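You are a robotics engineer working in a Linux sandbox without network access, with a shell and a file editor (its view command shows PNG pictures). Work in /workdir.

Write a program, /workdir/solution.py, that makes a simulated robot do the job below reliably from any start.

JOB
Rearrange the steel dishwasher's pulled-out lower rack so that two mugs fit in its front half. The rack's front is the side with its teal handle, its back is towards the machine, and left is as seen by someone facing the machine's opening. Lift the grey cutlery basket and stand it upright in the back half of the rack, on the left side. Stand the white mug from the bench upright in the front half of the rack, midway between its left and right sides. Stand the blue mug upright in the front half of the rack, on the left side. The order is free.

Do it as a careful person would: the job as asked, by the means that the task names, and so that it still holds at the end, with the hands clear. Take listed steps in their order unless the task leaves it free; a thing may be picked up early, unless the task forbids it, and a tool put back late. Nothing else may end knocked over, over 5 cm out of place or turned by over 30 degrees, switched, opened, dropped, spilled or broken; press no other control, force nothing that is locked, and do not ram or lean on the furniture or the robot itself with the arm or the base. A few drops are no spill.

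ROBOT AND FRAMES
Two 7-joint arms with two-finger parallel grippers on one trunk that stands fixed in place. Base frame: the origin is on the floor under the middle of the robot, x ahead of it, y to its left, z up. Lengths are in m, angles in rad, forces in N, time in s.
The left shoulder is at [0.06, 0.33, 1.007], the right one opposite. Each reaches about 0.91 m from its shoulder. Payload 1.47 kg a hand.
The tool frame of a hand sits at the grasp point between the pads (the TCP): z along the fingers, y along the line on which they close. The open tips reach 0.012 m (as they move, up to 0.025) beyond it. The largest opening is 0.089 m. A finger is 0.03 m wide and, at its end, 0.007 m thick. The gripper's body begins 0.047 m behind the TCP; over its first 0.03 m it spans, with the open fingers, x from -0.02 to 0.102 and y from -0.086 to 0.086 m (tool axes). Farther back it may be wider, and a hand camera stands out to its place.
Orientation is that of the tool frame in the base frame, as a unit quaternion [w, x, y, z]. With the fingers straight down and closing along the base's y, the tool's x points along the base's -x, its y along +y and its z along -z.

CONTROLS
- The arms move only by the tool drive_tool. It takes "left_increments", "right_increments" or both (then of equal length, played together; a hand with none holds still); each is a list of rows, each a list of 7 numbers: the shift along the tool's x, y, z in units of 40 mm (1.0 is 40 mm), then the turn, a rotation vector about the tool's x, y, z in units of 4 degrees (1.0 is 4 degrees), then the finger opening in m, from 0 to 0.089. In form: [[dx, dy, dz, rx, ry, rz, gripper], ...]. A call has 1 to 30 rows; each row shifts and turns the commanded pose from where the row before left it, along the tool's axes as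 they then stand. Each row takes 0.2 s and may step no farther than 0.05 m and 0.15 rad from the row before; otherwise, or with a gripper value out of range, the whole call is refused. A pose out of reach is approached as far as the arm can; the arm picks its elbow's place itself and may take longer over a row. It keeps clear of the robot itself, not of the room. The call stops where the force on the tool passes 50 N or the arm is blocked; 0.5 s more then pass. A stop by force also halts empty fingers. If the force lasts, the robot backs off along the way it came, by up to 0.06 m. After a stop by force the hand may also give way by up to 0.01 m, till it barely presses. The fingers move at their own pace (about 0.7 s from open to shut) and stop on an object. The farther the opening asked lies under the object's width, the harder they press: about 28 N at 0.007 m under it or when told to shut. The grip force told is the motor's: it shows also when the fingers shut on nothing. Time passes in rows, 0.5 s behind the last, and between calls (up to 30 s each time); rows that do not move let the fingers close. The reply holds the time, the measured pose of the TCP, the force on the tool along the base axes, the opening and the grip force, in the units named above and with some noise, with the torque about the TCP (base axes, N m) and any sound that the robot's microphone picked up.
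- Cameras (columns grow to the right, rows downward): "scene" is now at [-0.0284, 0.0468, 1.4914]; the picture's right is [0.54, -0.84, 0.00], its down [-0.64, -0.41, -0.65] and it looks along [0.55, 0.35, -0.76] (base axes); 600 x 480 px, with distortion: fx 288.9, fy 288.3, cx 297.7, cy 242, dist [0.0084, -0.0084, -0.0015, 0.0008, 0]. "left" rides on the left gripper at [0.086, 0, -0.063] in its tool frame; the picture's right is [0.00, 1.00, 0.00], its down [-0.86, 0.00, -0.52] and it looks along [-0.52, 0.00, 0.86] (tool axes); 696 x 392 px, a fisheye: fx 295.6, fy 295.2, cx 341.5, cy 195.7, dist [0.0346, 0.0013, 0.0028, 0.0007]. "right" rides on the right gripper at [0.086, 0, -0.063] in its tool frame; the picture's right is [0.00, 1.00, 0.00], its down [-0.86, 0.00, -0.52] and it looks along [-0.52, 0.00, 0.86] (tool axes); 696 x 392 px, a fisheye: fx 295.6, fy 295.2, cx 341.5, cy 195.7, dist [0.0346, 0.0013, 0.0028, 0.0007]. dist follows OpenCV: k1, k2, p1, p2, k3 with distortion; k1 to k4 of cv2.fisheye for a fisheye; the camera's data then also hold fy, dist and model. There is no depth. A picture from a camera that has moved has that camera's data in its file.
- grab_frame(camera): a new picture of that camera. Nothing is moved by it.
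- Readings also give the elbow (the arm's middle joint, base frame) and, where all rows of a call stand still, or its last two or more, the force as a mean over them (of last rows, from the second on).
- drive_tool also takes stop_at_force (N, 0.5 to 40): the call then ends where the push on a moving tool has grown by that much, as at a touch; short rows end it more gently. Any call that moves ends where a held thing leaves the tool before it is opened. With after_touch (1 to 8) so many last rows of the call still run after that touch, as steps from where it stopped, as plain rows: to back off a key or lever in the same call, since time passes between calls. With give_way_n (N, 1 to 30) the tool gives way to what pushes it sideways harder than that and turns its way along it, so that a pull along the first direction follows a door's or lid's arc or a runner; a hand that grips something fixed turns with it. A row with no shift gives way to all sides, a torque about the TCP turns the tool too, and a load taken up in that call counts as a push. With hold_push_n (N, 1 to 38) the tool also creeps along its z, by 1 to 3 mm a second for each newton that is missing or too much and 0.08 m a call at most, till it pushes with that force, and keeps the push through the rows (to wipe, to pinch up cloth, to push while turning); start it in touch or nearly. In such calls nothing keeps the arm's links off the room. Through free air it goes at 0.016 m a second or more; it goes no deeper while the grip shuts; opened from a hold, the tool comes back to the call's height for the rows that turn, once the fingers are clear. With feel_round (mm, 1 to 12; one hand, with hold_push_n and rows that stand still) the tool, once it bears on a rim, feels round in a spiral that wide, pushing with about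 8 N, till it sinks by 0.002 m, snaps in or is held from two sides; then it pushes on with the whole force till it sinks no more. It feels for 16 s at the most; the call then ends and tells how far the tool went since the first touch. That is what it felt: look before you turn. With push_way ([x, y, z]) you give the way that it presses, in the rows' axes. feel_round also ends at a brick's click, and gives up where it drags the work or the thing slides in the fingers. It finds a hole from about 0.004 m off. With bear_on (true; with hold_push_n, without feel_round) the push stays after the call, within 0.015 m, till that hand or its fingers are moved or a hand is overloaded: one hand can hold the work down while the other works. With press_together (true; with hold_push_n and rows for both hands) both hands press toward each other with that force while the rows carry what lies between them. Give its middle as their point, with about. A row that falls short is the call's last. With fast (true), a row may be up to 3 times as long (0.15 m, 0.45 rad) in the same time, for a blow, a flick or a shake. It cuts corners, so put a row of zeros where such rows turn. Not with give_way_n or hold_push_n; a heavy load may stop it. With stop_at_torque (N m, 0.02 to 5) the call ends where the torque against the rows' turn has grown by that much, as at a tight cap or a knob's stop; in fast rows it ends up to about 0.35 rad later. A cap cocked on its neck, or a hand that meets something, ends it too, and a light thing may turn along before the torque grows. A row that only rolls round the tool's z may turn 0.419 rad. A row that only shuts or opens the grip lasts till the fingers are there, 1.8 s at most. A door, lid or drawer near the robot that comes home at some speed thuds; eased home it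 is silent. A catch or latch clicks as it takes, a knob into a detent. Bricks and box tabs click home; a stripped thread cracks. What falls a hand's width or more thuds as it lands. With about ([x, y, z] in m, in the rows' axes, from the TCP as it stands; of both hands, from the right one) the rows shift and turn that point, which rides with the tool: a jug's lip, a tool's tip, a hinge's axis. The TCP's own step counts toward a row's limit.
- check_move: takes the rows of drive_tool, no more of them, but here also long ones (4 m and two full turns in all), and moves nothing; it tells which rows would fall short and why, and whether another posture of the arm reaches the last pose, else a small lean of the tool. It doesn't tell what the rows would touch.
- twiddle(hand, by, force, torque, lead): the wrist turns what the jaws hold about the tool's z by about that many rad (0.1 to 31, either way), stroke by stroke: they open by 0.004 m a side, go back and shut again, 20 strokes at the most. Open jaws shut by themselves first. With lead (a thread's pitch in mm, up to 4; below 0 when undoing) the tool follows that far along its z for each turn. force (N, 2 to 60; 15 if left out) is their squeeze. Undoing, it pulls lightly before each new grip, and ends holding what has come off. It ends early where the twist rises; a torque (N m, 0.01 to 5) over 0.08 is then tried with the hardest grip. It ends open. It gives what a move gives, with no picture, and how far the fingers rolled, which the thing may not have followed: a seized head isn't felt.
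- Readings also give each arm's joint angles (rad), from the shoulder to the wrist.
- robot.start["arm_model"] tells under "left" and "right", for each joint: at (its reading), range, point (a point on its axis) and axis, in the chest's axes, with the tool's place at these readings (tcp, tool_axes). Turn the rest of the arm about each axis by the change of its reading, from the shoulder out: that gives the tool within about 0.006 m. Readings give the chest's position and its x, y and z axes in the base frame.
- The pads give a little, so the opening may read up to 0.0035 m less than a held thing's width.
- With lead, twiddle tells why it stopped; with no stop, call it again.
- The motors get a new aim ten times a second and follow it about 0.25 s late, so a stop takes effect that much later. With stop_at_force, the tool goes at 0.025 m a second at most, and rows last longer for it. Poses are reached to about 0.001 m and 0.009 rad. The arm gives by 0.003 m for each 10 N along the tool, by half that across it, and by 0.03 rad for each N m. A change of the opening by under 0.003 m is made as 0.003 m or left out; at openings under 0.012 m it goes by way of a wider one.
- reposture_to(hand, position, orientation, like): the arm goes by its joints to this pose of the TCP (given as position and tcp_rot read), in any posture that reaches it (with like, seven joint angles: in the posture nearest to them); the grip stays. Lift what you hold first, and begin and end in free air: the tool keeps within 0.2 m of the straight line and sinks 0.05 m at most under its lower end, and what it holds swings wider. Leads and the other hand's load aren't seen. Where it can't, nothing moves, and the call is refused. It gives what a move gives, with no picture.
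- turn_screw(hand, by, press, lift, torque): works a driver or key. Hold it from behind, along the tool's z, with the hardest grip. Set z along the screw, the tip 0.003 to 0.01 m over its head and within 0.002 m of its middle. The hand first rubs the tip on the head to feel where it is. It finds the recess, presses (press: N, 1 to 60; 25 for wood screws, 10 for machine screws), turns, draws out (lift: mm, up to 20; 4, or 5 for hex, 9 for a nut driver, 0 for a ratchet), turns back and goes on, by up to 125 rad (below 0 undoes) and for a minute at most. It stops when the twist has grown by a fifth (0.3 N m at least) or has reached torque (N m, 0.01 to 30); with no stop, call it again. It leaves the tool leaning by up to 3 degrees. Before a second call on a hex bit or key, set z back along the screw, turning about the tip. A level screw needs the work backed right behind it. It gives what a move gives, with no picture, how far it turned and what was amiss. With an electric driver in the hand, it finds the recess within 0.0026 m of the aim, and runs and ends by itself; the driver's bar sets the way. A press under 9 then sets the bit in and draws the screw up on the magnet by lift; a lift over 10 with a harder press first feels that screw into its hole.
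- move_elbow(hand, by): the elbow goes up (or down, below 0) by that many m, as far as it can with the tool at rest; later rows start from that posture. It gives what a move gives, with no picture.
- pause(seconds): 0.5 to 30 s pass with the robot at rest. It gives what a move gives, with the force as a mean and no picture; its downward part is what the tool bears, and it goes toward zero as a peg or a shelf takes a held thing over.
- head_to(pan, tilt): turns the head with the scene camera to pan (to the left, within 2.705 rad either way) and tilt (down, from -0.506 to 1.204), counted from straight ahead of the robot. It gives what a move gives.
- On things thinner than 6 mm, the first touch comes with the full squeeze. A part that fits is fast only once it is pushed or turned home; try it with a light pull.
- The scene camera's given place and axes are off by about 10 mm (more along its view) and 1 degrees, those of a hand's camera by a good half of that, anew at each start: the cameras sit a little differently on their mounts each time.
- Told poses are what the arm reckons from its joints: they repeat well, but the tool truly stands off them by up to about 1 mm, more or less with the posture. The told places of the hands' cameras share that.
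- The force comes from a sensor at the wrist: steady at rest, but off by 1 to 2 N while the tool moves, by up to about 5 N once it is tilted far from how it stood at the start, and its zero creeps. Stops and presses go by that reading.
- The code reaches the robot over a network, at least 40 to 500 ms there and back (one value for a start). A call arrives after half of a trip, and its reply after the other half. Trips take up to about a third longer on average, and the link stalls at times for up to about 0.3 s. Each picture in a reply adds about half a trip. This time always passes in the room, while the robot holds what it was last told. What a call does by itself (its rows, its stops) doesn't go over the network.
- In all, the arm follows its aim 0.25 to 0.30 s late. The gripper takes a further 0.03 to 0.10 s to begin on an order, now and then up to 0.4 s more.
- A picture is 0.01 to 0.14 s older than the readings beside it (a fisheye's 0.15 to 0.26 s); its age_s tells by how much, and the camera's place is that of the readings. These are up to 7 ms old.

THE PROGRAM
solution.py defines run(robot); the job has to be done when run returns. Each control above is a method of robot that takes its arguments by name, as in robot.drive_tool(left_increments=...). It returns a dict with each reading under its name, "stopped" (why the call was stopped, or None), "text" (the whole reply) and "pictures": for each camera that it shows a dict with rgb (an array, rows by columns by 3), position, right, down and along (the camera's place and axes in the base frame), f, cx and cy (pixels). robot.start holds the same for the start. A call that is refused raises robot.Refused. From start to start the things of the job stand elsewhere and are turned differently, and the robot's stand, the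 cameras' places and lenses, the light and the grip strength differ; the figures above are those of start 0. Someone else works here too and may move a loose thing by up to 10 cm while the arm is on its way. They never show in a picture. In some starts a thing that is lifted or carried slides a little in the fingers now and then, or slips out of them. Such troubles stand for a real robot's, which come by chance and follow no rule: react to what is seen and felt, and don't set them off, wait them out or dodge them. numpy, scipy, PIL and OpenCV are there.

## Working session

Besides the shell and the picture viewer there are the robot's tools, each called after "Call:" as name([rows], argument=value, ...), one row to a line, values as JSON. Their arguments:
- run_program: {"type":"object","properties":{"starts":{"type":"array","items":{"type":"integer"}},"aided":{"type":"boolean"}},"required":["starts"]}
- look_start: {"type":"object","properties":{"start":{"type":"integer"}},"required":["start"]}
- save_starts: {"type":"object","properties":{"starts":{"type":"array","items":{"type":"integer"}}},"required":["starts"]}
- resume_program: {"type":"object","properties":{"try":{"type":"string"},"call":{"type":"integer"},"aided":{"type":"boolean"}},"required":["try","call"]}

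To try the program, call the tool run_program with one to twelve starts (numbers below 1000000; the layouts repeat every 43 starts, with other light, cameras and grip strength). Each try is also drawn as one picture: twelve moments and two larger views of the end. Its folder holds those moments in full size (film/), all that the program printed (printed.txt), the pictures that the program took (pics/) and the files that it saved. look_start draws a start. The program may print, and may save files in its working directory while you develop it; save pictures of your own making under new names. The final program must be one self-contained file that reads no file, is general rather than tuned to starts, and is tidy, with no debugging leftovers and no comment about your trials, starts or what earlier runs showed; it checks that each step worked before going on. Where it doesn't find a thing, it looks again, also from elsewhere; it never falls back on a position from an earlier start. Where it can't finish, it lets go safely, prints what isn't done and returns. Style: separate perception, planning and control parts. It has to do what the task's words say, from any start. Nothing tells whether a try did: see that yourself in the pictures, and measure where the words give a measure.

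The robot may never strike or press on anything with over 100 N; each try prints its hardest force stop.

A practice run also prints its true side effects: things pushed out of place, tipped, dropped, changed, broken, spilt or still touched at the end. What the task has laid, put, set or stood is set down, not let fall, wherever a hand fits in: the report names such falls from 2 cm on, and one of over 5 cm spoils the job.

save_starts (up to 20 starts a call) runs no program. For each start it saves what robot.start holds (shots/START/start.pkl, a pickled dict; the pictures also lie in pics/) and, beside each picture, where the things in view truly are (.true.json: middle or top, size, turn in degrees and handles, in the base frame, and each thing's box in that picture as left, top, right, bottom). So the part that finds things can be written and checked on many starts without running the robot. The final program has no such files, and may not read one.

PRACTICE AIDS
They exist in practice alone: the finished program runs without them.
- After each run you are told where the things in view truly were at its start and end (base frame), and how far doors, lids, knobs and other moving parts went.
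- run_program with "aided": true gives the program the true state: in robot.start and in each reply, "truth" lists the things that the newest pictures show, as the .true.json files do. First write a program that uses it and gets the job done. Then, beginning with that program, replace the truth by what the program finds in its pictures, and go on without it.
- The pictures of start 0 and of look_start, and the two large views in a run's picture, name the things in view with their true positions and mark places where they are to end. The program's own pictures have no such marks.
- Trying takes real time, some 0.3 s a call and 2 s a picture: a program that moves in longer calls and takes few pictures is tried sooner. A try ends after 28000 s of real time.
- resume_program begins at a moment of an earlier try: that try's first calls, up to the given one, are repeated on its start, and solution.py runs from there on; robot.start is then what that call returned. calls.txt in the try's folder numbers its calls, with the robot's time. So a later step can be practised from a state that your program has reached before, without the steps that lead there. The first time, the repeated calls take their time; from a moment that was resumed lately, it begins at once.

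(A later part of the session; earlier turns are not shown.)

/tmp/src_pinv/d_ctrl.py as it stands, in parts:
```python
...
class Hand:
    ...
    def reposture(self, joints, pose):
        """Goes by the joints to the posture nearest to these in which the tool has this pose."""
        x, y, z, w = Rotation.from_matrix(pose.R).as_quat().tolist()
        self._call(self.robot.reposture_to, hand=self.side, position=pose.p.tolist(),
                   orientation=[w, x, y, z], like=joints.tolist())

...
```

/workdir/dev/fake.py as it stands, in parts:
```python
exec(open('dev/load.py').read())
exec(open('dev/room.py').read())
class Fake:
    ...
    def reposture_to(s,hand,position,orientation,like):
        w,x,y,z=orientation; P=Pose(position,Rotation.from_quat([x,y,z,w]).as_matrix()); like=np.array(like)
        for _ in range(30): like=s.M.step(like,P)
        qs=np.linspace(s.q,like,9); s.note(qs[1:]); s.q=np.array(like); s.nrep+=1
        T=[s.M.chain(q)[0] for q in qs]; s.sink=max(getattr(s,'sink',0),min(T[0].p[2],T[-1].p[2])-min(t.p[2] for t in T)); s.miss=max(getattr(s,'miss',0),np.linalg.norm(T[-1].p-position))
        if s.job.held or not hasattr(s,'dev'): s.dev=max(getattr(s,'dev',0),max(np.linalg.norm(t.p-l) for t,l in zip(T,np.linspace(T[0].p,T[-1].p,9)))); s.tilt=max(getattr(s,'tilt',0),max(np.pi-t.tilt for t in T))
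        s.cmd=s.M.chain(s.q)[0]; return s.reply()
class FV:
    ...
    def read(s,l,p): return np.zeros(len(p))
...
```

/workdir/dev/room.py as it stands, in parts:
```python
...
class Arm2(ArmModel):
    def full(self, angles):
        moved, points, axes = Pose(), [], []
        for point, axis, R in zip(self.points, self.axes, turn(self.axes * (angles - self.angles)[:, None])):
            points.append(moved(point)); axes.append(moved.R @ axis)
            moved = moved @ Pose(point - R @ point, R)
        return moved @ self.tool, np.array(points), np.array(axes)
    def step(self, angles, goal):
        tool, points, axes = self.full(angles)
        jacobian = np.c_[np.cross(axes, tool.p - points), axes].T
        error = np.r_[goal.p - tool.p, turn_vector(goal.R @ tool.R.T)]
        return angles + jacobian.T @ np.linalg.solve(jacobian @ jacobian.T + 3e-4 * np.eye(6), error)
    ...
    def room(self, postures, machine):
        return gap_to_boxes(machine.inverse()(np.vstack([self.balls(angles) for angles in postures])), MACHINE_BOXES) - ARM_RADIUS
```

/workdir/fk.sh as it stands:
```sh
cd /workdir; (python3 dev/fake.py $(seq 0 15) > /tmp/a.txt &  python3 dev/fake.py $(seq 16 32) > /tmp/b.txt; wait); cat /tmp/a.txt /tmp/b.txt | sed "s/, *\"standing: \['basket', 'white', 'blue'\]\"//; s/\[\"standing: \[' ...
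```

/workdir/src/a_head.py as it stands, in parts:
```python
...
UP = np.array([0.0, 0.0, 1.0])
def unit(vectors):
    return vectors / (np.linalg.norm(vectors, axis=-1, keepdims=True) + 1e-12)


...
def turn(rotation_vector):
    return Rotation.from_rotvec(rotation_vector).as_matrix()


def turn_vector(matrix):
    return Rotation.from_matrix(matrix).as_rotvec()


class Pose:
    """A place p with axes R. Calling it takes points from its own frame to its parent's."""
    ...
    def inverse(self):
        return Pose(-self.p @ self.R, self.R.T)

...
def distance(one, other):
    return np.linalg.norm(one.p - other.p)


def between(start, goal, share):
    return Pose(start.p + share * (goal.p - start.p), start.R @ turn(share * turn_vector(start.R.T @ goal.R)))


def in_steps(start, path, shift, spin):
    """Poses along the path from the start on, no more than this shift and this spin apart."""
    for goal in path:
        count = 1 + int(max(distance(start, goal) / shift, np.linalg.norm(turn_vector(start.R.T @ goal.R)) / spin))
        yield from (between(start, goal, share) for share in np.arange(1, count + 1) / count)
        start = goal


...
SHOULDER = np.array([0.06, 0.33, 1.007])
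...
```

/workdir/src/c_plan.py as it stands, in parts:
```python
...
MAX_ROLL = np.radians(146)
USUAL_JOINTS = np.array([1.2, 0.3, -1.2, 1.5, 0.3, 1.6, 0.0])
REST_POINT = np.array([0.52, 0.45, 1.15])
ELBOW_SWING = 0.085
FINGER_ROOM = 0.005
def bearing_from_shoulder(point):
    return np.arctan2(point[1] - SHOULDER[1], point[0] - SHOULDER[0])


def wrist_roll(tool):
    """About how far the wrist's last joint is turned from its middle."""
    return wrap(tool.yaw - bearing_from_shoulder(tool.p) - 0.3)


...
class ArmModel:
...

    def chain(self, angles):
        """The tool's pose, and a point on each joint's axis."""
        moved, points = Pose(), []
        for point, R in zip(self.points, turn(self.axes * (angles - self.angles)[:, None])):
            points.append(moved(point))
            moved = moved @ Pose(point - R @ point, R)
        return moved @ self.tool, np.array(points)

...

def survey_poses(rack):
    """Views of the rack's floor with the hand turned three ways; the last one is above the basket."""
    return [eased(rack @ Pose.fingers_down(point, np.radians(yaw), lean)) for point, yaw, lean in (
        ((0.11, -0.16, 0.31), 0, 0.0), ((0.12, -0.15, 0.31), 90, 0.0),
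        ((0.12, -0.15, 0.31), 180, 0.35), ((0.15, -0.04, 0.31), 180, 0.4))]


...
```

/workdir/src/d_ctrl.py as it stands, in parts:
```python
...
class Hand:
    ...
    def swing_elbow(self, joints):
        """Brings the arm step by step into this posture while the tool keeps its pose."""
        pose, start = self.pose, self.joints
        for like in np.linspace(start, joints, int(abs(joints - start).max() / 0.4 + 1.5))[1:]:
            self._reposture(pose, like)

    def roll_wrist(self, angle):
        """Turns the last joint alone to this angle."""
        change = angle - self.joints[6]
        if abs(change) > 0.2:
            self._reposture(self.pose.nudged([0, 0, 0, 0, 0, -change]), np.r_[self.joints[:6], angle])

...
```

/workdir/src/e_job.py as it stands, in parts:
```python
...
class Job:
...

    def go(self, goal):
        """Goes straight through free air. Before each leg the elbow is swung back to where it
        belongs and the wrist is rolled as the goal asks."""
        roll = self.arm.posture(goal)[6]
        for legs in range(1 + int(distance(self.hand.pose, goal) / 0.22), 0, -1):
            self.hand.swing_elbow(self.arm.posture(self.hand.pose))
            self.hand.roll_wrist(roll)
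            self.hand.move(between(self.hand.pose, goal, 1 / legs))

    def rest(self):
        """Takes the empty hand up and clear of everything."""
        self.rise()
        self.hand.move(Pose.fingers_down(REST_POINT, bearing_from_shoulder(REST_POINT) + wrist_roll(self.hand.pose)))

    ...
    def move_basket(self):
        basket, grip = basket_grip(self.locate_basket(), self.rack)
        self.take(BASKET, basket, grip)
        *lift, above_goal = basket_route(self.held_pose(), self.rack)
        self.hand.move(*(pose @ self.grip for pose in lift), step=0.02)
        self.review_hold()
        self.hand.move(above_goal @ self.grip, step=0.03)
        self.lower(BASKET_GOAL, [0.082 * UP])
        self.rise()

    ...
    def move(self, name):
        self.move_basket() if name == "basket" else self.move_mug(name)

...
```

```bash
cd /workdir && python3 dev/fake.py 1 | grep -v DBG | sed 's/<simulate//' | cut -c1-130 | tail -62
```

```text
0.135 0.8 travel<look_down_from<inspect_mug<locate_mug [ 2.25  0.22 -1.95  1.98 -0.12  1.48  2.22]
0.136 0.8 set_opening<take<move_mug [ 2.25  0.22 -1.95  1.98 -0.12  1.48  2.22]
0.133 0.8 rise<travel<take<move_mug [ 2.24  0.21 -1.96  1.72 -0.14  1.73  2.16]
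0.139 0.57 travel<take<move_mug [ 2.36  0.61 -2.48  2.04  0.36  1.6   2.14]
0.114 0.39 swing_elbow<travel<take<move_mug [ 2.66  0.51 -2.67  2.05  0.23  1.55  2.28]
0.118 0.37 travel<take<move_mug [ 2.69  0.51 -2.6   2.4   0.27  1.21  2.27]
0.107 0.37 travel<take<move_mug [ 2.66  0.32 -2.48  2.62  0.28  0.8   2.3 ]
0.102 0.4 feel<take<move_mug [ 2.58  0.08 -2.39  2.69  0.11  0.51  2.43]
0.103 0.47 set_opening<take<move_mug [ 2.58  0.08 -2.39  2.69  0.11  0.51  2.43]
0.105 0.4 move_mug [ 2.63  0.53 -2.63  2.13  0.25  1.49  2.26]
0.07 0.21 move_mug [ 2.35  0.36 -2.84  2.06  0.11  1.43  2.36]
0.075 0.25 swing_elbow<move_mug [ 1.94  0.44 -2.53  2.05  0.25  1.47  2.22]
0.119 0.53 roll_wrist<move_mug [ 1.94  0.44 -2.53  2.05  0.25  1.47  1.87]
0.005 0.55 move_mug [ 1.81 -0.22 -2.44  1.5  -0.14  1.48  2.26]
0.006 0.62 move_mug [ 1.86 -0.28 -2.44  1.6  -0.19  1.33  2.33]
0.012 0.59 feel<lower<move_mug [ 1.87 -0.36 -2.46  1.8  -0.26  1.07  2.38]
0.012 0.59 set_opening<let_go<let_go<lower [ 1.87 -0.36 -2.46  1.8  -0.26  1.07  2.38]
0.012 0.61 rise<move_mug [ 1.92 -0.33 -2.43  1.3  -0.21  1.59  2.34]
0.016 0.63 swing_elbow<travel<look_down_from<inspect_mug [ 1.73 -0.41 -2.12  1.3  -0.35  1.62  2.43]
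0.016 0.52 swing_elbow<travel<look_down_from<inspect_mug [ 1.6  -0.55 -1.85  1.28 -0.53  1.68  2.53]
-0.021 0.6 swing_elbow<travel<look_down_from<inspect_mug [ 0.17  0.5  -1.21  1.29  0.46  1.65  1.92]
0.136 1.14 swing_elbow<travel<look_down_from<inspect_mug [ 0.2   0.55 -1.3   1.28  0.53  1.68  1.89]
0.147 1.26 roll_wrist<travel<look_down_from<inspect_mug [ 0.2   0.55 -1.3   1.28  0.53  1.68  1.16]
0.158 1.33 travel<look_down_from<inspect_mug<check_mug [ 0.49  0.61 -1.43  1.32  0.25  1.51  1.09]
0.191 1.37 roll_wrist<travel<look_down_from<locate_mug [ 0.49  0.61 -1.43  1.32  0.25  1.51  1.59]
0.18 1.02 travel<look_down_from<locate_mug<move_mug [ 1.57  0.56 -2.04  1.83  0.12  1.39  1.46]
0.138 0.91 swing_elbow<travel<look_down_from<locate_mug [ 1.83  0.36 -2.15  1.83 -0.11  1.39  1.65]
0.158 0.82 travel<look_down_from<locate_mug<move_mug [ 2.21  0.63 -2.23  1.97  0.09  1.45  1.42]
0.122 0.44 swing_elbow<travel<look_down_from<locate_mug [ 2.62  0.42 -2.45  1.96 -0.16  1.46  1.65]
0.124 0.29 travel<look_down_from<locate_mug<move_mug [ 2.77  0.32 -2.18  1.84 -0.13  1.51  1.62]
0.146 -0.25 travel<look_down_from<inspect_mug<locate_mug [ 3.3  -0.56 -1.95  1.22 -0.88  1.87  2.03]
0.277 -0.26 swing_elbow<travel<look_down_from<inspect_mug [ 3.32 -0.54 -2.    1.22 -0.85  1.85  2.01]
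0.146 -0.07 swing_elbow<travel<look_down_from<inspect_mug [ 1.74  1.03 -1.8   1.23  0.72  1.77  1.12]
0.268 1.09 swing_elbow<travel<look_down_from<inspect_mug [ 1.69  0.55 -1.17  1.28  0.11  1.58  1.47]
0.269 1.33 swing_elbow<travel<look_down_from<inspect_mug [ 1.72  0.58 -1.23  1.28  0.15  1.59  1.44]
0.271 1.24 travel<look_down_from<inspect_mug<locate_mug [ 1.82  0.6  -1.23  1.57  0.16  1.34  1.49]
0.277 1.24 set_opening<take<move_mug [ 1.82  0.6  -1.23  1.57  0.16  1.34  1.49]
0.271 1.26 rise<travel<take<move_mug [ 1.72  0.58 -1.23  1.28  0.15  1.59  1.44]
0.272 1.16 roll_wrist<travel<take<move_mug [ 1.72  0.58 -1.23  1.28  0.15  1.59  1.89]
0.27 1.06 travel<take<move_mug [ 1.24  0.61 -1.1   1.08  0.55  1.73  1.99]
0.273 1.08 swing_elbow<travel<take<move_mug [ 1.31  0.76 -1.4   1.06  0.77  1.83  1.89]
0.296 1.19 travel<take<move_mug [ 1.51  0.84 -1.41  1.47  0.82  1.52  1.79]
0.271 1.09 swing_elbow<travel<take<move_mug [ 1.37  0.57 -1.03  1.5   0.49  1.35  1.97]
0.278 1.1 travel<take<move_mug [ 1.35  0.68 -0.94  1.7   0.61  1.09  1.89]
0.31 1.17 feel<take<move_mug [ 1.3   0.79 -0.86  1.74  0.71  0.96  1.84]
0.336 1.22 set_opening<take<move_mug [ 1.3   0.79 -0.86  1.74  0.71  0.96  1.84]
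0.264 1.05 move_mug [ 1.26  0.56 -1.03  1.2   0.47  1.63  2.01]
0.265 1.06 swing_elbow<move_mug [ 1.34  0.66 -1.24  1.19  0.63  1.68  1.93]
0.278 0.81 roll_wrist<move_mug [ 1.34  0.66 -1.24  1.19  0.63  1.68  2.24]
0.181 0.73 move_mug [ 1.89  0.43 -1.85  1.77  0.41  1.51  2.32]
0.169 0.75 move_mug [ 1.89  0.5  -2.25  1.97  0.38  1.5   2.24]
0.128 0.66 swing_elbow<move_mug [ 2.11  0.4  -2.39  1.98  0.27  1.46  2.35]
0.065 0.51 move_mug [ 1.9   0.25 -2.55  1.92  0.14  1.43  2.37]
0.07 0.55 swing_elbow<move_mug [ 1.48  0.36 -2.22  1.91  0.29  1.46  2.24]
0.063 0.75 move_mug [ 1.39  0.17 -2.11  1.8   0.15  1.43  2.3 ]
0.054 0.61 move_mug [ 1.39  0.04 -1.99  1.9   0.04  1.26  2.44]
0.003 0.43 feel<lower<move_mug [ 1.47 -0.17 -2.    2.08 -0.19  0.99  2.63]
0.003 0.43 set_opening<let_go<let_go<lower [ 1.47 -0.17 -2.    2.08 -0.19  0.99  2.63]
0.02 0.5 rise<move_mug [ 1.38 -0.02 -1.93  1.63 -0.02  1.5   2.5 ]
0.046 0.59 swing_elbow<travel<look_down_from<inspect_mug [ 0.84  0.36 -1.68  1.62  0.36  1.56  2.21]
0.129 0.91 roll_wrist<travel<look_down_from<inspect_mug [ 0.84  0.36 -1.68  1.62  0.36  1.56  1.72]
0.149 1.35 travel<look_down_from<inspect_mug<check_mug [ 0.9   0.54 -1.56  1.42  0.15  1.73  1.63]
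```

```bash
cd /workdir && python3 - <<'EOF'
p='src/c_plan.py'; s=open(p).read()
old=s[s.index('    def chain(self'):s.index('def survey_poses')]
new='''    def tool_at(self, angles):
        moved = Pose()
        for point, R in zip(self.points, turn(self.axes * (angles - self.angles)[:, None])):
            moved = moved @ Pose(point - R @ point, R)
        return moved @ self.tool

    def posture(self, goal):
        """The joint angles that put the tool at the goal with the elbow up and swung to the right."""
        def misses(angles):
            error = goal.inverse() @ self.tool_at(angles)
            swing = angles[2] + ELBOW_SWING * np.tanh(6 * angles[1])
            return np.r_[5 * error.p, turn_vector(error.R), 0.05 * swing]

        guess = USUAL_JOINTS + [-bearing_from_shoulder(goal.p), 0, 0, 0, 0, 0, wrist_roll(goal)]
        low, high = (self.limits + [0.05, -0.05]).T
        return least_squares(misses, np.clip(guess, low, high), bounds=(low, high), xtol=1e-4).x


'''
s=s.replace(old,new).replace('ELBOW_SWING = 0.085','ELBOW_SWING = 0.55').replace('[1.2, 0.3, -1.2, 1.5, 0.3, 1.6, 0.0]','[0.0, 0.0, 0.0, 1.6, 0.0, 1.55, 0.0]').replace(" - 0.3)"," - 0.15)")
open(p,'w').write(s)
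p='dev/room.py'; s=open(p).read()
s=s.replace("    def step(","    def chain(self, angles): return self.full(angles)\n    def step(")
open(p,'w').write(s)
EOF
time bash fk.sh
```

```text
0 start 0.002 esc 0.002 rep 49 dev 0.004 tilt 0.01 sink 0.007 miss 0.000 neck 0.24 lim 0.59 [(0.013, 'feel<lower<move_basket'), (0.013, 'set_opening<let_go<let_go<lower')] ['DBG aside [0. 0. 0.] -60.00000000000001 -0.020943951023931952']
1 start -0.009 esc -0.009 rep 43 dev 0.002 tilt 0.00 sink 0.003 miss 0.000 neck 0.23 lim 0.39 [(-0.003, 'feel<lower<move_basket'), (-0.003, 'set_opening<let_go<let_go<lower')] ok
2 start 0.067 esc 0.056 rep 44 dev 0.006 tilt 0.01 sink 0.003 miss 0.000 neck 0.22 lim 0.33 [(-0.002, 'feel<lower<move_basket'), (-0.002, 'set_opening<let_go<let_go<lower')] ok
3 start 0.032 esc 0.031 rep 47 dev 0.003 tilt 0.01 sink 0.003 miss 0.000 neck 0.26 lim 0.44 [(0.023, 'move_basket'), (0.024, 'feel<lower<move_basket')] ok
4 start 0.027 esc 0.024 rep 42 dev 0.002 tilt 0.00 sink 0.003 miss 0.000 neck 0.25 lim 0.46 [(-0.003, 'feel<lower<move_basket'), (-0.003, 'set_opening<let_go<let_go<lower')] ok
5 start 0.031 esc 0.025 rep 41 dev 0.003 tilt 0.01 sink 0.003 miss 0.000 neck 0.25 lim 0.42 [(-0.002, 'feel<lower<move_basket'), (-0.002, 'set_opening<let_go<let_go<lower')] ok
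6 start 0.026 esc 0.023 rep 42 dev 0.002 tilt 0.00 sink 0.003 miss 0.000 neck 0.23 lim 0.44 [(-0.003, 'feel<lower<move_basket'), (-0.003, 'set_opening<let_go<let_go<lower')] ok
7 start 0.030 esc 0.030 rep 40 dev 0.003 tilt 0.01 sink 0.005 miss 0.000 neck 0.26 lim 0.50 [(0.028, 'move_basket'), (0.031, 'feel<lower<move_basket')] ok
8 start -0.009 esc -0.009 rep 50 dev 0.003 tilt 0.01 sink 0.004 miss 0.000 neck 0.20 lim 0.42 [(0.027, 'move_basket'), (0.03, 'feel<lower<move_basket')] ok
9 start 0.002 esc 0.002 rep 39 dev 0.003 tilt 0.01 sink 0.004 miss 0.000 neck 0.21 lim 0.42 [(-0.002, 'feel<lower<move_basket'), (-0.002, 'set_opening<let_go<let_go<lower')] ok
10 start 0.094 esc 0.069 rep 38 dev 0.002 tilt 0.00 sink 0.007 miss 0.000 neck 0.28 lim 0.48 [(0.013, 'feel<lower<move_basket'), (0.013, 'set_opening<let_go<let_go<lower')] ok
11 start -0.006 esc -0.006 rep 40 dev 0.004 tilt 0.01 sink 0.004 miss 0.000 neck 0.21 lim 0.43 [(-0.002, 'feel<lower<move_basket'), (-0.002, 'set_opening<let_go<let_go<lower')] ok
12 start 0.009 esc 0.009 rep 46 dev 0.002 tilt 0.00 sink 0.005 miss 0.000 neck 0.26 lim 0.50 [(0.022, 'move_basket'), (0.024, 'feel<lower<move_basket')] ok
13 start -0.016 esc -0.016 rep 43 dev 0.003 tilt 0.01 sink 0.003 miss 0.000 neck 0.24 lim 0.43 [(-0.002, 'feel<lower<move_basket'), (-0.002, 'set_opening<let_go<let_go<lower')] ok
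14 start -0.006 esc -0.006 rep 47 dev 0.003 tilt 0.01 sink 0.004 miss 0.000 neck 0.20 lim 0.53 [(0.027, 'move_basket'), (0.03, 'feel<lower<move_basket')] ok
15 start 0.059 esc 0.045 rep 41 dev 0.003 tilt 0.01 sink 0.003 miss 0.000 neck 0.25 lim 0.48 [(-0.003, 'feel<lower<move_basket'), (-0.003, 'set_opening<let_go<let_go<lower')] ok
16 start 0.006 esc 0.006 rep 45 dev 0.002 tilt 0.00 sink 0.003 miss 0.000 neck 0.25 lim 0.48 [(-0.003, 'feel<lower<move_basket'), (-0.003, 'set_opening<let_go<let_go<lower')] ok
17 start -0.010 esc -0.010 rep 39 dev 0.001 tilt 0.00 sink 0.004 miss 0.000 neck 0.28 lim 0.50 [(0.012, 'feel<lower<move_basket'), (0.012, 'set_opening<let_go<let_go<lower')] ['DBG aside [0. 0. 0.] -60.00000000000001 -0.020943951023931952']
18 start 0.117 esc 0.057 rep 39 dev 0.002 tilt 0.00 sink 0.003 miss 0.000 neck 0.18 lim 0.39 [(-0.002, 'feel<lower<move_basket'), (-0.002, 'set_opening<let_go<let_go<lower')] ok
19 start 0.046 esc 0.046 rep 47 dev 0.005 tilt 0.01 sink 0.003 miss 0.000 neck 0.13 lim 0.30 [(0.044, 'move_basket'), (0.046, 'feel<lower<move_basket')] ok
20 start -0.012 esc -0.012 rep 42 dev 0.004 tilt 0.01 sink 0.003 miss 0.000 neck 0.25 lim 0.53 [(-0.002, 'feel<lower<move_basket'), (-0.002, 'set_opening<let_go<let_go<lower')] ok
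21 start 0.003 esc 0.003 rep 47 dev 0.002 tilt 0.00 sink 0.003 miss 0.000 neck 0.27 lim 0.45 [(0.022, 'move_basket'), (0.024, 'feel<lower<move_basket')] ok
22 start -0.013 esc -0.013 rep 35 dev 0.002 tilt 0.00 sink 0.007 miss 0.000 neck 0.27 lim 0.34 [(0.013, 'feel<lower<move_basket'), (0.013, 'set_opening<let_go<let_go<lower')] ok
23 start -0.012 esc -0.012 rep 40 dev 0.004 tilt 0.01 sink 0.004 miss 0.000 neck 0.21 lim 0.38 [(-0.003, 'feel<lower<move_basket'), (-0.003, 'set_opening<let_go<let_go<lower')] ok
24 start 0.030 esc 0.030 rep 40 dev 0.002 tilt 0.00 sink 0.003 miss 0.000 neck 0.23 lim 0.53 [(0.028, 'move_basket'), (0.031, 'feel<lower<move_basket')] ok
25 start -0.004 esc -0.004 rep 43 dev 0.002 tilt 0.00 sink 0.003 miss 0.000 neck 0.25 lim 0.53 [(-0.002, 'feel<lower<move_basket'), (-0.002, 'set_opening<let_go<let_go<lower')] ok
26 start -0.018 esc -0.018 rep 41 dev 0.002 tilt 0.00 sink 0.003 miss 0.000 neck 0.24 lim 0.50 [(-0.002, 'feel<lower<move_basket'), (-0.002, 'set_opening<let_go<let_go<lower')] ok
27 start -0.016 esc -0.016 rep 41 dev 0.004 tilt 0.01 sink 0.003 miss 0.000 neck 0.25 lim 0.42 [(-0.003, 'feel<lower<move_basket'), (-0.003, 'set_opening<let_go<let_go<lower')] ok
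28 start 0.030 esc 0.024 rep 44 dev 0.004 tilt 0.01 sink 0.003 miss 0.000 neck 0.24 lim 0.35 [(-0.002, 'feel<lower<move_basket'), (-0.002, 'set_opening<let_go<let_go<lower')] ok
29 start -0.012 esc -0.012 rep 45 dev 0.002 tilt 0.00 sink 0.003 miss 0.000 neck 0.22 lim 0.40 [(-0.003, 'feel<lower<move_basket'), (-0.003, 'set_opening<let_go<let_go<lower')] ['DBG aside [0. 0. 0.] -30.00000000000001 -0.010471975511965976']
30 start -0.003 esc -0.003 rep 47 dev 0.002 tilt 0.00 sink 0.004 miss 0.000 neck 0.26 lim 0.42 [(-0.014, 'feel<lower<move_basket'), (-0.014, 'set_opening<let_go<let_go<lower')] ok
31 start 0.042 esc 0.042 rep 49 dev 0.005 tilt 0.01 sink 0.003 miss 0.000 neck 0.05 lim 0.13 [(0.044, 'move_basket'), (0.046, 'feel<lower<move_basket')] ok
32 start -0.012 esc -0.012 rep 38 dev 0.002 tilt 0.00 sink 0.007 miss 0.000 neck 0.28 lim 0.52 [(0.012, 'feel<lower<move_basket'), (0.012, 'set_opening<let_go<let_go<lower')] ok
real	0m45.186s
user	1m25.950s
sys	0m0.290s
```

```bash
cd /workdir && python3 - <<'EOF'
p='src/c_plan.py'; s=open(p).read()
s=s.replace('''        """The joint angles that put the tool at the goal with the elbow up and swung to the right."""
''','''        """The joint angles that put the tool at the goal; the farther left, the more the elbow is swung to the right."""
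        bearing = bearing_from_shoulder(goal.p)

''')
s=s.replace("angles[2] + ELBOW_SWING * np.tanh(6 * angles[1])","angles[2] + np.clip(bearing, 0.0, ELBOW_SWING) * np.tanh(6 * angles[1])").replace("[-bearing_from_shoulder(goal.p), 0,","[-bearing, 0,").replace('ELBOW_SWING = 0.55','ELBOW_SWING = 0.7')
open(p,'w').write(s)
p='src/e_job.py'; s=open(p).read()
s=s.replace('''        for legs in range(1 + int(distance(self.hand.pose, goal) / 0.22), 0, -1):
            self.hand.swing_elbow(self.arm.posture(self.hand.pose))
            self.hand.roll_wrist(roll)
            self.hand.move(between(self.hand.pose, goal, 1 / legs))
''','''        for legs in range(1 + int(distance(self.hand.pose, goal) / leg), 0, -1):
            self.hand.swing_elbow(self.arm.posture(self.hand.pose))
            self.hand.roll_wrist(roll)
            self.hand.move(between(self.hand.pose, goal, 1 / legs))
''').replace("def go(self, goal):","def go(self, goal, leg=0.22):")
s=s.replace("self.hand.move(above_goal @ self.grip, step=0.03)","self.go(above_goal @ self.grip, leg=0.1)")
open(p,'w').write(s)
EOF
time bash fk.sh | cut -c1-220
```

```text
0 start 0.002 esc 0.002 rep 52 dev 0.002 tilt 0.16 sink 0.006 miss 0.000 neck 0.26 lim 0.55 [(0.019, 'move_mug'), (0.021, 'move_mug')] ['DBG aside [0. 0. 0.] -60.00000000000001 -0.020943951023931952']
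1 start -0.009 esc -0.009 rep 43 dev 0.004 tilt 0.17 sink 0.003 miss 0.000 neck 0.24 lim 0.47 [(0.006, 'move_mug'), (0.008, 'move_basket')] ok
2 start 0.067 esc 0.056 rep 43 dev 0.005 tilt 0.17 sink 0.003 miss 0.000 neck 0.24 lim 0.43 [(0.008, 'move_basket'), (0.009, 'swing_elbow<move_basket')] ok
3 start 0.032 esc 0.031 rep 46 dev 0.002 tilt 0.17 sink 0.004 miss 0.000 neck 0.28 lim 0.54 [(0.032, 'move_mug'), (0.033, 'move_mug')] ok
4 start 0.027 esc 0.024 rep 44 dev 0.004 tilt 0.17 sink 0.003 miss 0.000 neck 0.24 lim 0.50 [(0.008, 'move_basket'), (0.009, 'swing_elbow<move_basket')] ok
5 start 0.031 esc 0.025 rep 44 dev 0.004 tilt 0.17 sink 0.003 miss 0.000 neck 0.24 lim 0.40 [(0.008, 'move_basket'), (0.009, 'swing_elbow<move_basket')] ok
6 start 0.026 esc 0.023 rep 43 dev 0.004 tilt 0.17 sink 0.003 miss 0.000 neck 0.24 lim 0.45 [(0.006, 'move_mug'), (0.008, 'move_basket')] ok
7 start 0.030 esc 0.030 rep 42 dev 0.003 tilt 0.16 sink 0.004 miss 0.000 neck 0.26 lim 0.66 [(0.038, 'move_basket'), (0.041, 'feel<lower<move_basket')] ok
8 start -0.009 esc -0.009 rep 55 dev 0.004 tilt 0.17 sink 0.003 miss 0.000 neck 0.22 lim 0.41 [(0.046, 'feel<lower<move_mug'), (0.046, 'set_opening<let_go<let_go<lower')] ok
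9 start 0.002 esc 0.002 rep 42 dev 0.004 tilt 0.17 sink 0.003 miss 0.000 neck 0.24 lim 0.41 [(0.008, 'move_basket'), (0.009, 'swing_elbow<move_basket')] ok
10 start 0.094 esc 0.069 rep 37 dev 0.002 tilt 0.16 sink 0.006 miss 0.000 neck 0.29 lim 0.48 [(0.024, 'move_mug'), (0.027, 'move_mug')] ok
11 start -0.006 esc -0.006 rep 45 dev 0.004 tilt 0.17 sink 0.003 miss 0.000 neck 0.24 lim 0.42 [(0.008, 'move_basket'), (0.009, 'swing_elbow<move_basket')] ok
12 start 0.009 esc 0.009 rep 45 dev 0.005 tilt 0.17 sink 0.004 miss 0.000 neck 0.28 lim 0.54 [(0.031, 'move_mug'), (0.032, 'move_mug')] ok
13 start -0.016 esc -0.016 rep 42 dev 0.004 tilt 0.17 sink 0.003 miss 0.000 neck 0.24 lim 0.45 [(0.008, 'move_basket'), (0.009, 'swing_elbow<move_basket')] ok
14 start -0.006 esc -0.006 rep 55 dev 0.004 tilt 0.17 sink 0.003 miss 0.000 neck 0.22 lim 0.53 [(0.041, 'move_mug'), (0.046, 'swing_elbow<move_mug')] ok
15 start 0.059 esc 0.045 rep 44 dev 0.004 tilt 0.17 sink 0.003 miss 0.000 neck 0.24 lim 0.47 [(0.007, 'move_mug'), (0.008, 'move_basket')] ok
16 start 0.006 esc 0.006 rep 45 dev 0.004 tilt 0.17 sink 0.003 miss 0.000 neck 0.24 lim 0.51 [(0.008, 'move_basket'), (0.009, 'swing_elbow<move_basket')] ok
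17 start -0.010 esc -0.010 rep 43 dev 0.001 tilt 0.16 sink 0.007 miss 0.000 neck 0.29 lim 0.54 [(0.015, 'look<inspect_mug<check_mug'), (0.016, 'swing_elbow<look<locate_mug')] ['DBG aside [0. 0. 0.] -60.00000000000001 -0.
18 start 0.117 esc 0.057 rep 44 dev 0.004 tilt 0.17 sink 0.003 miss 0.000 neck 0.24 lim 0.38 [(0.008, 'travel<take<move_mug'), (0.008, 'move_basket')] ok
19 start 0.046 esc 0.046 rep 64 dev 0.008 tilt 0.17 sink 0.006 miss 0.000 neck 0.06 lim 0.05 [(0.081, 'move_mug'), (0.081, 'swing_elbow<move_mug')] ok
20 start -0.012 esc -0.012 rep 45 dev 0.004 tilt 0.17 sink 0.003 miss 0.000 neck 0.24 lim 0.52 [(0.008, 'move_basket'), (0.009, 'swing_elbow<move_basket')] ok
21 start 0.003 esc 0.003 rep 46 dev 0.003 tilt 0.17 sink 0.004 miss 0.000 neck 0.28 lim 0.54 [(0.031, 'move_mug'), (0.032, 'move_mug')] ok
22 start -0.013 esc -0.013 rep 36 dev 0.003 tilt 0.16 sink 0.006 miss 0.000 neck 0.29 lim 0.40 [(0.014, 'rest<find_rack'), (0.015, 'move_mug')] ok
23 start -0.012 esc -0.012 rep 44 dev 0.004 tilt 0.17 sink 0.003 miss 0.000 neck 0.24 lim 0.36 [(0.004, 'move_mug'), (0.008, 'move_basket')] ok
24 start 0.030 esc 0.030 rep 44 dev 0.002 tilt 0.16 sink 0.004 miss 0.000 neck 0.26 lim 0.53 [(0.038, 'move_basket'), (0.041, 'feel<lower<move_basket')] ok
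25 start -0.004 esc -0.004 rep 44 dev 0.004 tilt 0.17 sink 0.003 miss 0.000 neck 0.24 lim 0.47 [(0.007, 'move_mug'), (0.008, 'move_basket')] ok
26 start -0.018 esc -0.018 rep 43 dev 0.004 tilt 0.17 sink 0.003 miss 0.000 neck 0.24 lim 0.47 [(0.006, 'move_mug'), (0.008, 'move_basket')] ok
27 start -0.016 esc -0.016 rep 45 dev 0.004 tilt 0.17 sink 0.003 miss 0.000 neck 0.24 lim 0.49 [(0.008, 'move_basket'), (0.009, 'swing_elbow<move_basket')] ok
28 start 0.030 esc 0.024 rep 43 dev 0.004 tilt 0.17 sink 0.003 miss 0.000 neck 0.24 lim 0.43 [(0.006, 'move_mug'), (0.008, 'move_basket')] ok
29 start -0.012 esc -0.012 rep 55 dev 0.004 tilt 0.17 sink 0.003 miss 0.000 neck 0.21 lim 0.44 [(0.008, 'move_basket'), (0.009, 'swing_elbow<move_basket')] ['DBG aside [0. 0. 0.] -30.00000000000001 -0.010471975511965976'
30 start -0.003 esc -0.003 rep 43 dev 0.003 tilt 0.17 sink 0.004 miss 0.000 neck 0.25 lim 0.44 [(-0.016, 'travel<check_basket<check'), (-0.013, 'swing_elbow<look<locate_mug')] ok
31 start 0.042 esc 0.042 rep 65 dev 0.006 tilt 0.17 sink 0.006 miss 0.000 neck 0.06 lim 0.05 [(0.029, 'travel<take<move_mug'), (0.031, 'swing_elbow<travel<take<move_mug')] ok
32 start -0.012 esc -0.012 rep 38 dev 0.001 tilt 0.16 sink 0.006 miss 0.000 neck 0.29 lim 0.55 [(0.019, 'move_mug'), (0.021, 'move_mug')] ok
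real	0m44.620s
user	1m24.897s
sys	0m0.225s
```

```bash
cd /workdir && python3 dev/fake.py 30 | grep -v DBG | sed 's/<simulate//' | cut -c1-130 | awk '$1<0.02'; echo; python3 dev/fake.py 31 | grep -v DBG | sed 's/<simulate//' | cut -c1-130 | tail -85 | head -50
```

```text
-0.003 0.84 rise<rest<find_rack [-1.66 -0.13  0.75  1.73  0.09  1.51  2.22]
0.008 1.48 travel<find_rack [-0.36 -0.11 -0.21  1.64 -0.02  1.61 -0.82]
0.009 1.5 swing_elbow<travel<find_rack [-0.96 -0.11  0.34  1.64  0.04  1.61 -0.88]
0.017 1.5 roll_wrist<travel<find_rack [-0.96 -0.11  0.34  1.64  0.04  1.61  0.72]
0.009 1.49 travel<find_rack [-0.95 -0.06  0.35  1.59  0.02  1.61  0.71]
0.009 0.91 roll_wrist<travel<find_rack [-0.95 -0.06  0.35  1.59  0.02  1.61  2.15]
0.007 0.67 travel<find_rack [-0.75  0.5   0.4   0.89 -0.5   1.91  2.39]
-0.001 1.28 move_basket [-0.04 -0.01 -0.69  1.58 -0.15  1.66  1.77]
-0.001 1.28 swing_elbow<move_basket [-0.39 -0.   -0.34  1.58 -0.14  1.66  1.77]
-0.001 1.28 swing_elbow<move_basket [-0.75 -0.    0.02  1.58 -0.14  1.66  1.77]
-0.0 1.31 roll_wrist<move_basket [-0.75 -0.    0.02  1.58 -0.14  1.66  1.54]
0.007 1.3 move_basket [-0.8  -0.21 -0.02  1.8  -0.16  1.63  1.75]
-0.016 0.58 travel<check_basket<check [-1.49  0.22  1.2   1.46 -0.57  2.09  2.47]
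-0.013 0.59 swing_elbow<travel<look_down_from<locate_mug [-1.18  0.13  0.8   1.47 -0.49  2.04  2.39]
0.007 0.67 swing_elbow<travel<look_down_from<locate_mug [-0.83  0.1   0.4   1.48 -0.45  2.02  2.35]
0.019 0.71 swing_elbow<travel<look_down_from<locate_mug [-0.47  0.09  0.01  1.48 -0.43  2.01  2.32]
0.011 0.48 move_mug [ 0.04 -0.2  -0.37  1.91 -0.07  1.42  2.57]
0.013 0.49 swing_elbow<move_mug [-0.34 -0.19 -0.03  1.91 -0.01  1.42  2.51]
-0.001 0.8 move_mug [-0.82  0.33  0.21  1.29 -0.07  1.52  2.26]
0.004 0.75 move_mug [-0.79  0.38  0.22  1.39 -0.08  1.37  2.31]
0.016 0.72 feel<lower<move_mug [-0.79  0.43  0.21  1.61 -0.1   1.11  2.32]
0.019 0.73 set_opening<let_go<let_go<lower [-0.79  0.43  0.21  1.61 -0.1   1.11  2.32]
0.015 0.74 rise<move_mug [-0.76  0.46  0.22  1.04 -0.1   1.66  2.31]
0.018 0.5 move_mug [-0.46 -0.05 -0.04  1.77 -0.    1.42  2.55]
0.018 0.5 swing_elbow<move_mug [-0.66 -0.05  0.15  1.77  0.01  1.42  2.54]
0.013 0.54 move_mug [-0.69  0.06  0.13  1.64 -0.01  1.44  2.49]
0.015 0.51 move_mug [-0.66  0.13  0.15  1.73 -0.02  1.29  2.54]
0.014 0.49 feel<lower<move_mug [-0.65  0.21  0.15  1.91 -0.04  1.02  2.56]
0.015 0.49 set_opening<let_go<let_go<lower [-0.65  0.21  0.15  1.91 -0.04  1.02  2.56]
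0.014 0.5 rise<move_mug [-0.65  0.17  0.15  1.44 -0.03  1.54  2.55]
0.018 0.51 swing_elbow<travel<look_down_from<inspect_mug [-0.16  0.18 -0.41  1.44  0.07  1.54  2.49]

0.267 0.87 swing_elbow<travel<look_down_from<locate_mug [-1.82 -0.54  0.7   2.02 -0.26  1.61  1.67]
0.267 0.51 roll_wrist<travel<look_down_from<locate_mug [-1.82 -0.54  0.7   2.02 -0.26  1.61  2.54]
0.295 0.63 travel<look_down_from<locate_mug<move_mug [-1.33 -0.97  0.6   2.26 -0.11  1.74  2.09]
0.348 0.71 swing_elbow<travel<look_down_from<locate_mug [-1.81 -1.31  0.69  2.26  0.17  1.76  1.65]
0.352 0.51 roll_wrist<travel<look_down_from<locate_mug [-1.81 -1.31  0.69  2.26  0.17  1.76  2.54]
0.363 0.59 travel<look_down_from<locate_mug<move_mug [-1.21 -1.34  0.73  2.17  0.21  1.97  2.03]
0.325 0.67 swing_elbow<travel<look_down_from<locate_mug [-0.86 -1.05  0.72  2.18  0.04  1.92  2.39]
0.211 0.32 swing_elbow<travel<look_down_from<locate_mug [-0.44 -0.79  0.57  2.18 -0.12  1.93  2.74]
0.138 0.05 swing_elbow<travel<look_down_from<locate_mug [-0.   -0.65  0.33  2.17 -0.24  1.99  3.01]
0.138 0.11 roll_wrist<travel<look_down_from<locate_mug [-0.   -0.65  0.33  2.17 -0.24  1.99  2.54]
0.144 0.55 travel<look_down_from<locate_mug<move_mug [ 0.18 -0.39  0.5   1.94 -0.1   1.84  2.35]
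0.194 0.6 swing_elbow<travel<look_down_from<inspect_mug [ 0.5  -0.34  0.26  1.94 -0.16  1.85  2.45]
0.188 0.51 swing_elbow<travel<look_down_from<inspect_mug [ 0.82 -0.33  0.    1.93 -0.22  1.87  2.54]
0.151 0.39 travel<look_down_from<inspect_mug<locate_mug [ 0.7  -0.46 -0.12  2.06 -0.23  1.9   2.66]
0.153 0.35 travel<look_down_from<inspect_mug<locate_mug [ 0.7  -0.48 -0.14  2.33 -0.24  1.65  2.71]
0.154 0.35 set_opening<take<move_mug [ 0.7  -0.48 -0.14  2.33 -0.24  1.65  2.71]
0.151 0.36 rise<travel<take<move_mug [ 0.7  -0.46 -0.12  2.06 -0.23  1.9   2.66]
0.151 0.77 roll_wrist<travel<take<move_mug [ 0.7  -0.46 -0.12  2.06 -0.23  1.9  -0.39]
0.029 0.86 travel<take<move_mug [ 0.49 -0.87 -0.25  2.3  -0.19  1.7  -0.12]
0.031 0.85 swing_elbow<travel<take<move_mug [ 0.02 -0.83 -0.    2.3   0.    1.67 -0.39]
0.095 0.47 travel<take<move_mug [ 0.02 -0.91 -0.    2.69  0.    1.36 -0.39]
0.095 0.17 travel<take<move_mug [ 0.02 -0.79 -0.    2.99  0.    0.94 -0.39]
0.098 0.08 feel<take<move_mug [ 0.02 -0.51 -0.    3.08  0.    0.57 -0.39]
0.126 0.08 set_opening<take<move_mug [ 0.02 -0.51 -0.    3.08  0.    0.57 -0.39]
0.095 0.11 move_mug [ 0.02 -0.86 -0.    2.39  0.    1.61 -0.39]
0.095 0.77 roll_wrist<move_mug [ 0.02 -0.86 -0.    2.39 -0.    1.61  0.77]
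0.104 0.76 move_mug [-0.66 -0.69 -0.13  2.3  -0.08  1.53  1.77]
0.167 0.86 swing_elbow<move_mug [-1.08 -0.69  0.15  2.3   0.1   1.53  1.56]
0.233 0.86 swing_elbow<move_mug [-1.54 -0.79  0.43  2.29  0.3   1.59  1.31]
0.249 0.87 swing_elbow<move_mug [-1.98 -0.98  0.63  2.26  0.52  1.74  1.03]
0.271 0.72 swing_elbow<move_mug [-2.33 -1.21  0.68  2.22  0.69  1.95  0.77]
0.292 0.72 roll_wrist<move_mug [-2.33 -1.21  0.68  2.22  0.69  1.95  1.48]
0.272 0.27 move_mug [-2.79 -0.65  1.28  1.72  0.62  1.62  1.  ]
0.287 0.28 move_mug [-2.75 -0.72  1.36  1.85  0.7   1.5   1.01]
0.327 0.28 feel<lower<move_mug [-2.77 -0.79  1.52  2.04  0.83  1.29  0.95]
0.344 0.28 set_opening<let_go<let_go<lower [-2.77 -0.79  1.52  2.04  0.83  1.29  0.95]
0.291 0.25 rise<move_mug [-2.81 -0.64  1.32  1.6   0.62  1.69  1.08]
0.255 0.26 swing_elbow<travel<look_down_from<inspect_mug [-2.71 -0.41  1.42  1.62  0.41  1.58  1.23]
0.14 0.41 swing_elbow<travel<look_down_from<inspect_mug [-2.22 -0.01  1.24  1.64  0.    1.5   1.55]
0.139 0.9 swing_elbow<travel<look_down_from<inspect_mug [-1.7  -0.    0.72  1.64  0.    1.5   1.55]
0.139 1.4 swing_elbow<travel<look_down_from<inspect_mug [-1.32 -0.    0.34  1.64  0.    1.5   1.55]
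0.139 1.5 swing_elbow<travel<look_down_from<inspect_mug [-0.98 -0.    0.01  1.64  0.    1.5   1.55]
0.151 1.29 travel<look_down_from<inspect_mug<check_mug [-0.81  0.16  0.15  1.4  -0.42  1.66  1.76]
0.188 1.3 swing_elbow<travel<look_down_from<locate_mug [-0.5   0.17 -0.21  1.4  -0.36  1.64  1.73]
0.198 1.33 swing_elbow<travel<look_down_from<locate_mug [-0.19  0.19 -0.56  1.41 -0.3   1.62  1.68]
0.208 0.51 roll_wrist<travel<look_down_from<locate_mug [-0.19  0.19 -0.56  1.41 -0.3   1.62  2.54]
0.132 0.49 travel<look_down_from<locate_mug<move_mug [ 0.08 -0.34 -0.3   1.93 -0.49  1.72  2.55]
0.135 0.51 swing_elbow<travel<look_down_from<locate_mug [-0.31 -0.32 -0.    1.94 -0.41  1.66  2.46]
0.161 0.6 swing_elbow<travel<look_down_from<locate_mug [-0.69 -0.34  0.3   1.95 -0.32  1.62  2.37]
0.187 0.7 swing_elbow<travel<look_down_from<locate_mug [-1.07 -0.41  0.58  1.96 -0.2   1.58  2.25]
```

```bash
cd /workdir && cp -r src /tmp/src_hybrid && python3 - <<'EOF'
p='src/c_plan.py'; s=open(p).read()
old=s[s.index('    def tool_at(self'):s.index('def survey_poses')]
new='''    def chain(self, angles):
        """The tool's pose, and a point on each joint's axis."""
        moved, points = Pose(), []
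        for point, R in zip(self.points, turn(self.axes * (angles - self.angles)[:, None])):
            points.append(moved(point))
            moved = moved @ Pose(point - R @ point, R)
        return moved @ self.tool, np.array(points)

    def posture(self, goal):
        """The joint angles that put the tool at the goal with the elbow up and swung to the right."""
        def misses(angles):
            tool, points = self.chain(angles)
            error, elbow, wrist = goal.inverse() @ tool, points[3] - SHOULDER, points[5] - SHOULDER
            return np.r_[5 * error.p, turn_vector(error.R), 0.2 * (elbow @ unit(np.cross(wrist, UP)) - ELBOW_SWING)]

        guess = USUAL_JOINTS + [-bearing_from_shoulder(goal.p), 0, 0, 0, 0, 0, wrist_roll(goal)]
        low, high = (self.limits + [0.05, -0.05]).T
        low[1] = 0.1    # the shoulder stays bent one way, so that neighbouring poses get like postures
        return least_squares(misses, np.clip(guess, low, high), bounds=(low, high), xtol=1e-4).x


'''
s=s.replace(old,new).replace('ELBOW_SWING = 0.7','ELBOW_SWING = 0.085').replace('[0.0, 0.0, 0.0, 1.6, 0.0, 1.55, 0.0]','[1.2, 0.3, -1.2, 1.5, 0.3, 1.6, 0.0]').replace(" - 0.15)"," - 0.25)")
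open(p,'w').write(s)
p='src/e_job.py'; s=open(p).read()
old=s[s.index('    def go('):s.index('    def rest(')]
new='''    def go(self, goal):
        """Goes straight through free air, from posture to posture, which keeps the elbow where it belongs."""
        self.hand.swing_elbow(self.arm.posture(self.hand.pose))
        self.hand.roll_wrist(self.arm.posture(goal)[6])
        for pose in in_steps(self.hand.pose, [goal], 0.08, 0.4):
            self.hand.reposture(pose, self.arm.posture(pose))

'''
s=s.replace(old,new).replace(", leg=0.1)",")")
open(p,'w').write(s)
p='src/d_ctrl.py'; s=open(p).read()
s=s.replace('_reposture','reposture'); open(p,'w').write(s)
p='dev/fake.py'; s=open(p).read()
s=s.replace("s.sink=max(getattr(s,'sink',0),","s.sink=max(getattr(s,'sink',0)*(s.nrep>9),").replace("np.pi-t.tilt for t in T))","np.pi-t.tilt for t in T)-np.pi+T[0].tilt)")
open(p,'w').write(s)
EOF
time bash fk.sh | cut -c1-220
```

```text
0 start 0.002 esc 0.002 rep 115 dev 0.012 tilt 0.02 sink 0.067 miss 0.000 neck 0.21 lim 0.42 [(0.002, 'reposture<swing_elbow<look'), (0.019, 'rise<look<inspect_mug')] ['DBG aside [0. 0. 0.] -60.00000000000001 -0.02094395
1 start -0.009 esc -0.009 rep 87 dev 0.006 tilt 0.01 sink 0.004 miss 0.000 neck 0.17 lim 0.29 [(0.028, 'rest<find_rack'), (0.046, 'reposture<move_basket')] ok
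2 start 0.067 esc 0.056 rep 87 dev 0.010 tilt 0.02 sink 0.006 miss 0.000 neck 0.17 lim 0.28 [(0.046, 'reposture<move_basket'), (0.049, 'feel<lower<move_basket')] ok
3 start 0.032 esc 0.031 rep 87 dev 0.016 tilt 0.01 sink 0.007 miss 0.000 neck 0.20 lim 0.34 [(0.051, 'reposture<move_basket'), (0.054, 'feel<lower<move_basket')] ok
4 start 0.027 esc 0.024 rep 84 dev 0.006 tilt 0.01 sink 0.004 miss 0.000 neck 0.19 lim 0.29 [(0.027, 'rest<find_rack'), (0.046, 'reposture<move_basket')] ok
5 start 0.031 esc 0.025 rep 85 dev 0.006 tilt 0.01 sink 0.003 miss 0.000 neck 0.20 lim 0.27 [(0.029, 'rest<find_rack'), (0.046, 'reposture<move_basket')] ok
6 start 0.026 esc 0.023 rep 84 dev 0.006 tilt 0.01 sink 0.004 miss 0.000 neck 0.21 lim 0.29 [(0.027, 'rest<find_rack'), (0.046, 'reposture<move_basket')] ok
7 start 0.030 esc 0.030 rep 90 dev 0.013 tilt 0.02 sink 0.005 miss 0.000 neck 0.20 lim 0.60 [(0.054, 'reposture<move_basket'), (0.058, 'feel<lower<move_basket')] ok
8 start -0.009 esc -0.009 rep 89 dev 0.007 tilt 0.02 sink 0.001 miss 0.000 neck 0.21 lim 0.17 [(0.061, 'reposture<move_basket'), (0.064, 'feel<lower<move_basket')] ok
9 start 0.002 esc 0.002 rep 80 dev 0.006 tilt 0.01 sink 0.001 miss 0.000 neck 0.20 lim 0.28 [(0.025, 'rest<find_rack'), (0.046, 'reposture<move_basket')] ok
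10 start 0.094 esc 0.069 rep 85 dev 0.012 tilt 0.02 sink 0.003 miss 0.000 neck 0.21 lim 0.36 [(0.042, 'reposture<move_basket'), (0.045, 'feel<lower<move_basket')] ok
11 start -0.006 esc -0.006 rep 79 dev 0.006 tilt 0.01 sink 0.001 miss 0.000 neck 0.21 lim 0.28 [(0.025, 'rest<find_rack'), (0.046, 'reposture<move_basket')] ok
12 start 0.009 esc 0.009 rep 87 dev 0.016 tilt 0.01 sink 0.007 miss 0.000 neck 0.19 lim 0.34 [(0.051, 'reposture<move_basket'), (0.054, 'feel<lower<move_basket')] ok
13 start -0.016 esc -0.016 rep 83 dev 0.006 tilt 0.01 sink 0.003 miss 0.000 neck 0.20 lim 0.28 [(0.036, 'rest<find_rack'), (0.046, 'reposture<move_basket')] ok
14 start -0.006 esc -0.006 rep 88 dev 0.007 tilt 0.02 sink 0.001 miss 0.000 neck 0.20 lim 0.07 [(0.061, 'reposture<move_basket'), (0.064, 'feel<lower<move_basket')] ok
15 start 0.059 esc 0.045 rep 84 dev 0.006 tilt 0.01 sink 0.004 miss 0.000 neck 0.20 lim 0.29 [(0.046, 'reposture<move_basket'), (0.049, 'feel<lower<move_basket')] ok
16 start 0.006 esc 0.006 rep 85 dev 0.006 tilt 0.01 sink 0.004 miss 0.000 neck 0.20 lim 0.29 [(0.028, 'rest<find_rack'), (0.046, 'reposture<move_basket')] ok
17 start -0.010 esc -0.010 rep 110 dev 0.012 tilt 0.02 sink 0.324 miss 0.000 neck 0.08 lim -3.97 [(-0.062, 'reposture<swing_elbow<look'), (-0.044, 'reposture<swing_elbow<look')] ['DBG aside [0. 0. 0.] -60.00000000000001 
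18 start 0.117 esc 0.056 rep 82 dev 0.009 tilt 0.01 sink 0.003 miss 0.000 neck 0.21 lim 0.28 [(0.046, 'reposture<move_basket'), (0.049, 'feel<lower<move_basket')] ok
19 start 0.046 esc 0.046 rep 88 dev 0.003 tilt 0.02 sink 0.001 miss 0.000 neck 0.18 lim 0.05 [(0.085, 'reposture<move_basket'), (0.088, 'feel<lower<move_basket')] ok
20 start -0.012 esc -0.012 rep 82 dev 0.006 tilt 0.01 sink 0.002 miss 0.000 neck 0.20 lim 0.28 [(0.037, 'rest<find_rack'), (0.046, 'reposture<move_basket')] ok
21 start 0.003 esc 0.003 rep 87 dev 0.016 tilt 0.01 sink 0.007 miss 0.000 neck 0.20 lim 0.35 [(0.051, 'reposture<move_basket'), (0.054, 'feel<lower<move_basket')] ok
22 start -0.013 esc -0.013 rep 83 dev 0.012 tilt 0.01 sink 0.003 miss 0.000 neck 0.20 lim 0.38 [(0.014, 'rest<find_rack'), (0.042, 'reposture<move_basket')] ok
23 start -0.012 esc -0.012 rep 83 dev 0.006 tilt 0.01 sink 0.001 miss 0.000 neck 0.19 lim 0.22 [(0.032, 'rest<find_rack'), (0.046, 'reposture<move_basket')] ok
24 start 0.030 esc 0.030 rep 87 dev 0.013 tilt 0.02 sink 0.004 miss 0.000 neck 0.20 lim 0.46 [(0.054, 'reposture<move_basket'), (0.057, 'feel<lower<move_basket')] ok
25 start -0.004 esc -0.004 rep 85 dev 0.006 tilt 0.01 sink 0.002 miss 0.000 neck 0.20 lim 0.29 [(0.027, 'rest<find_rack'), (0.046, 'reposture<move_basket')] ok
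26 start -0.018 esc -0.018 rep 83 dev 0.009 tilt 0.01 sink 0.003 miss 0.000 neck 0.20 lim 0.29 [(0.028, 'rest<find_rack'), (0.046, 'reposture<move_basket')] ok
27 start -0.016 esc -0.016 rep 84 dev 0.006 tilt 0.01 sink 0.003 miss 0.000 neck 0.20 lim 0.28 [(0.033, 'rest<find_rack'), (0.046, 'reposture<move_basket')] ok
28 start 0.030 esc 0.024 rep 85 dev 0.006 tilt 0.01 sink 0.003 miss 0.000 neck 0.18 lim 0.28 [(0.028, 'rest<find_rack'), (0.046, 'reposture<move_basket')] ok
29 start -0.012 esc -0.012 rep 111 dev 0.006 tilt 0.01 sink 0.109 miss 0.000 neck 0.16 lim 0.13 [(-0.034, 'rise<look<inspect_mug'), (-0.022, 'reposture<swing_elbow<look')] ['DBG aside [0. 0. 0.] -30.00000000000001 -0.010
30 start -0.003 esc -0.003 rep 87 dev 0.015 tilt 0.01 sink 0.006 miss 0.000 neck 0.18 lim 0.44 [(0.026, 'rest<find_rack'), (0.027, 'reposture<swing_elbow<travel<find_rack')] ok
31 start 0.042 esc 0.042 rep 90 dev 0.117 tilt 0.11 sink 0.001 miss 0.000 neck 0.07 lim 0.05 [(0.085, 'reposture<move_basket'), (0.088, 'feel<lower<move_basket')] ok
32 start -0.012 esc -0.012 rep 86 dev 0.012 tilt 0.02 sink 0.003 miss 0.000 neck 0.22 lim 0.50 [(0.042, 'reposture<move_basket'), (0.045, 'feel<lower<move_basket')] ok
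real	1m25.510s
user	2m44.724s
sys	0m0.297s
```

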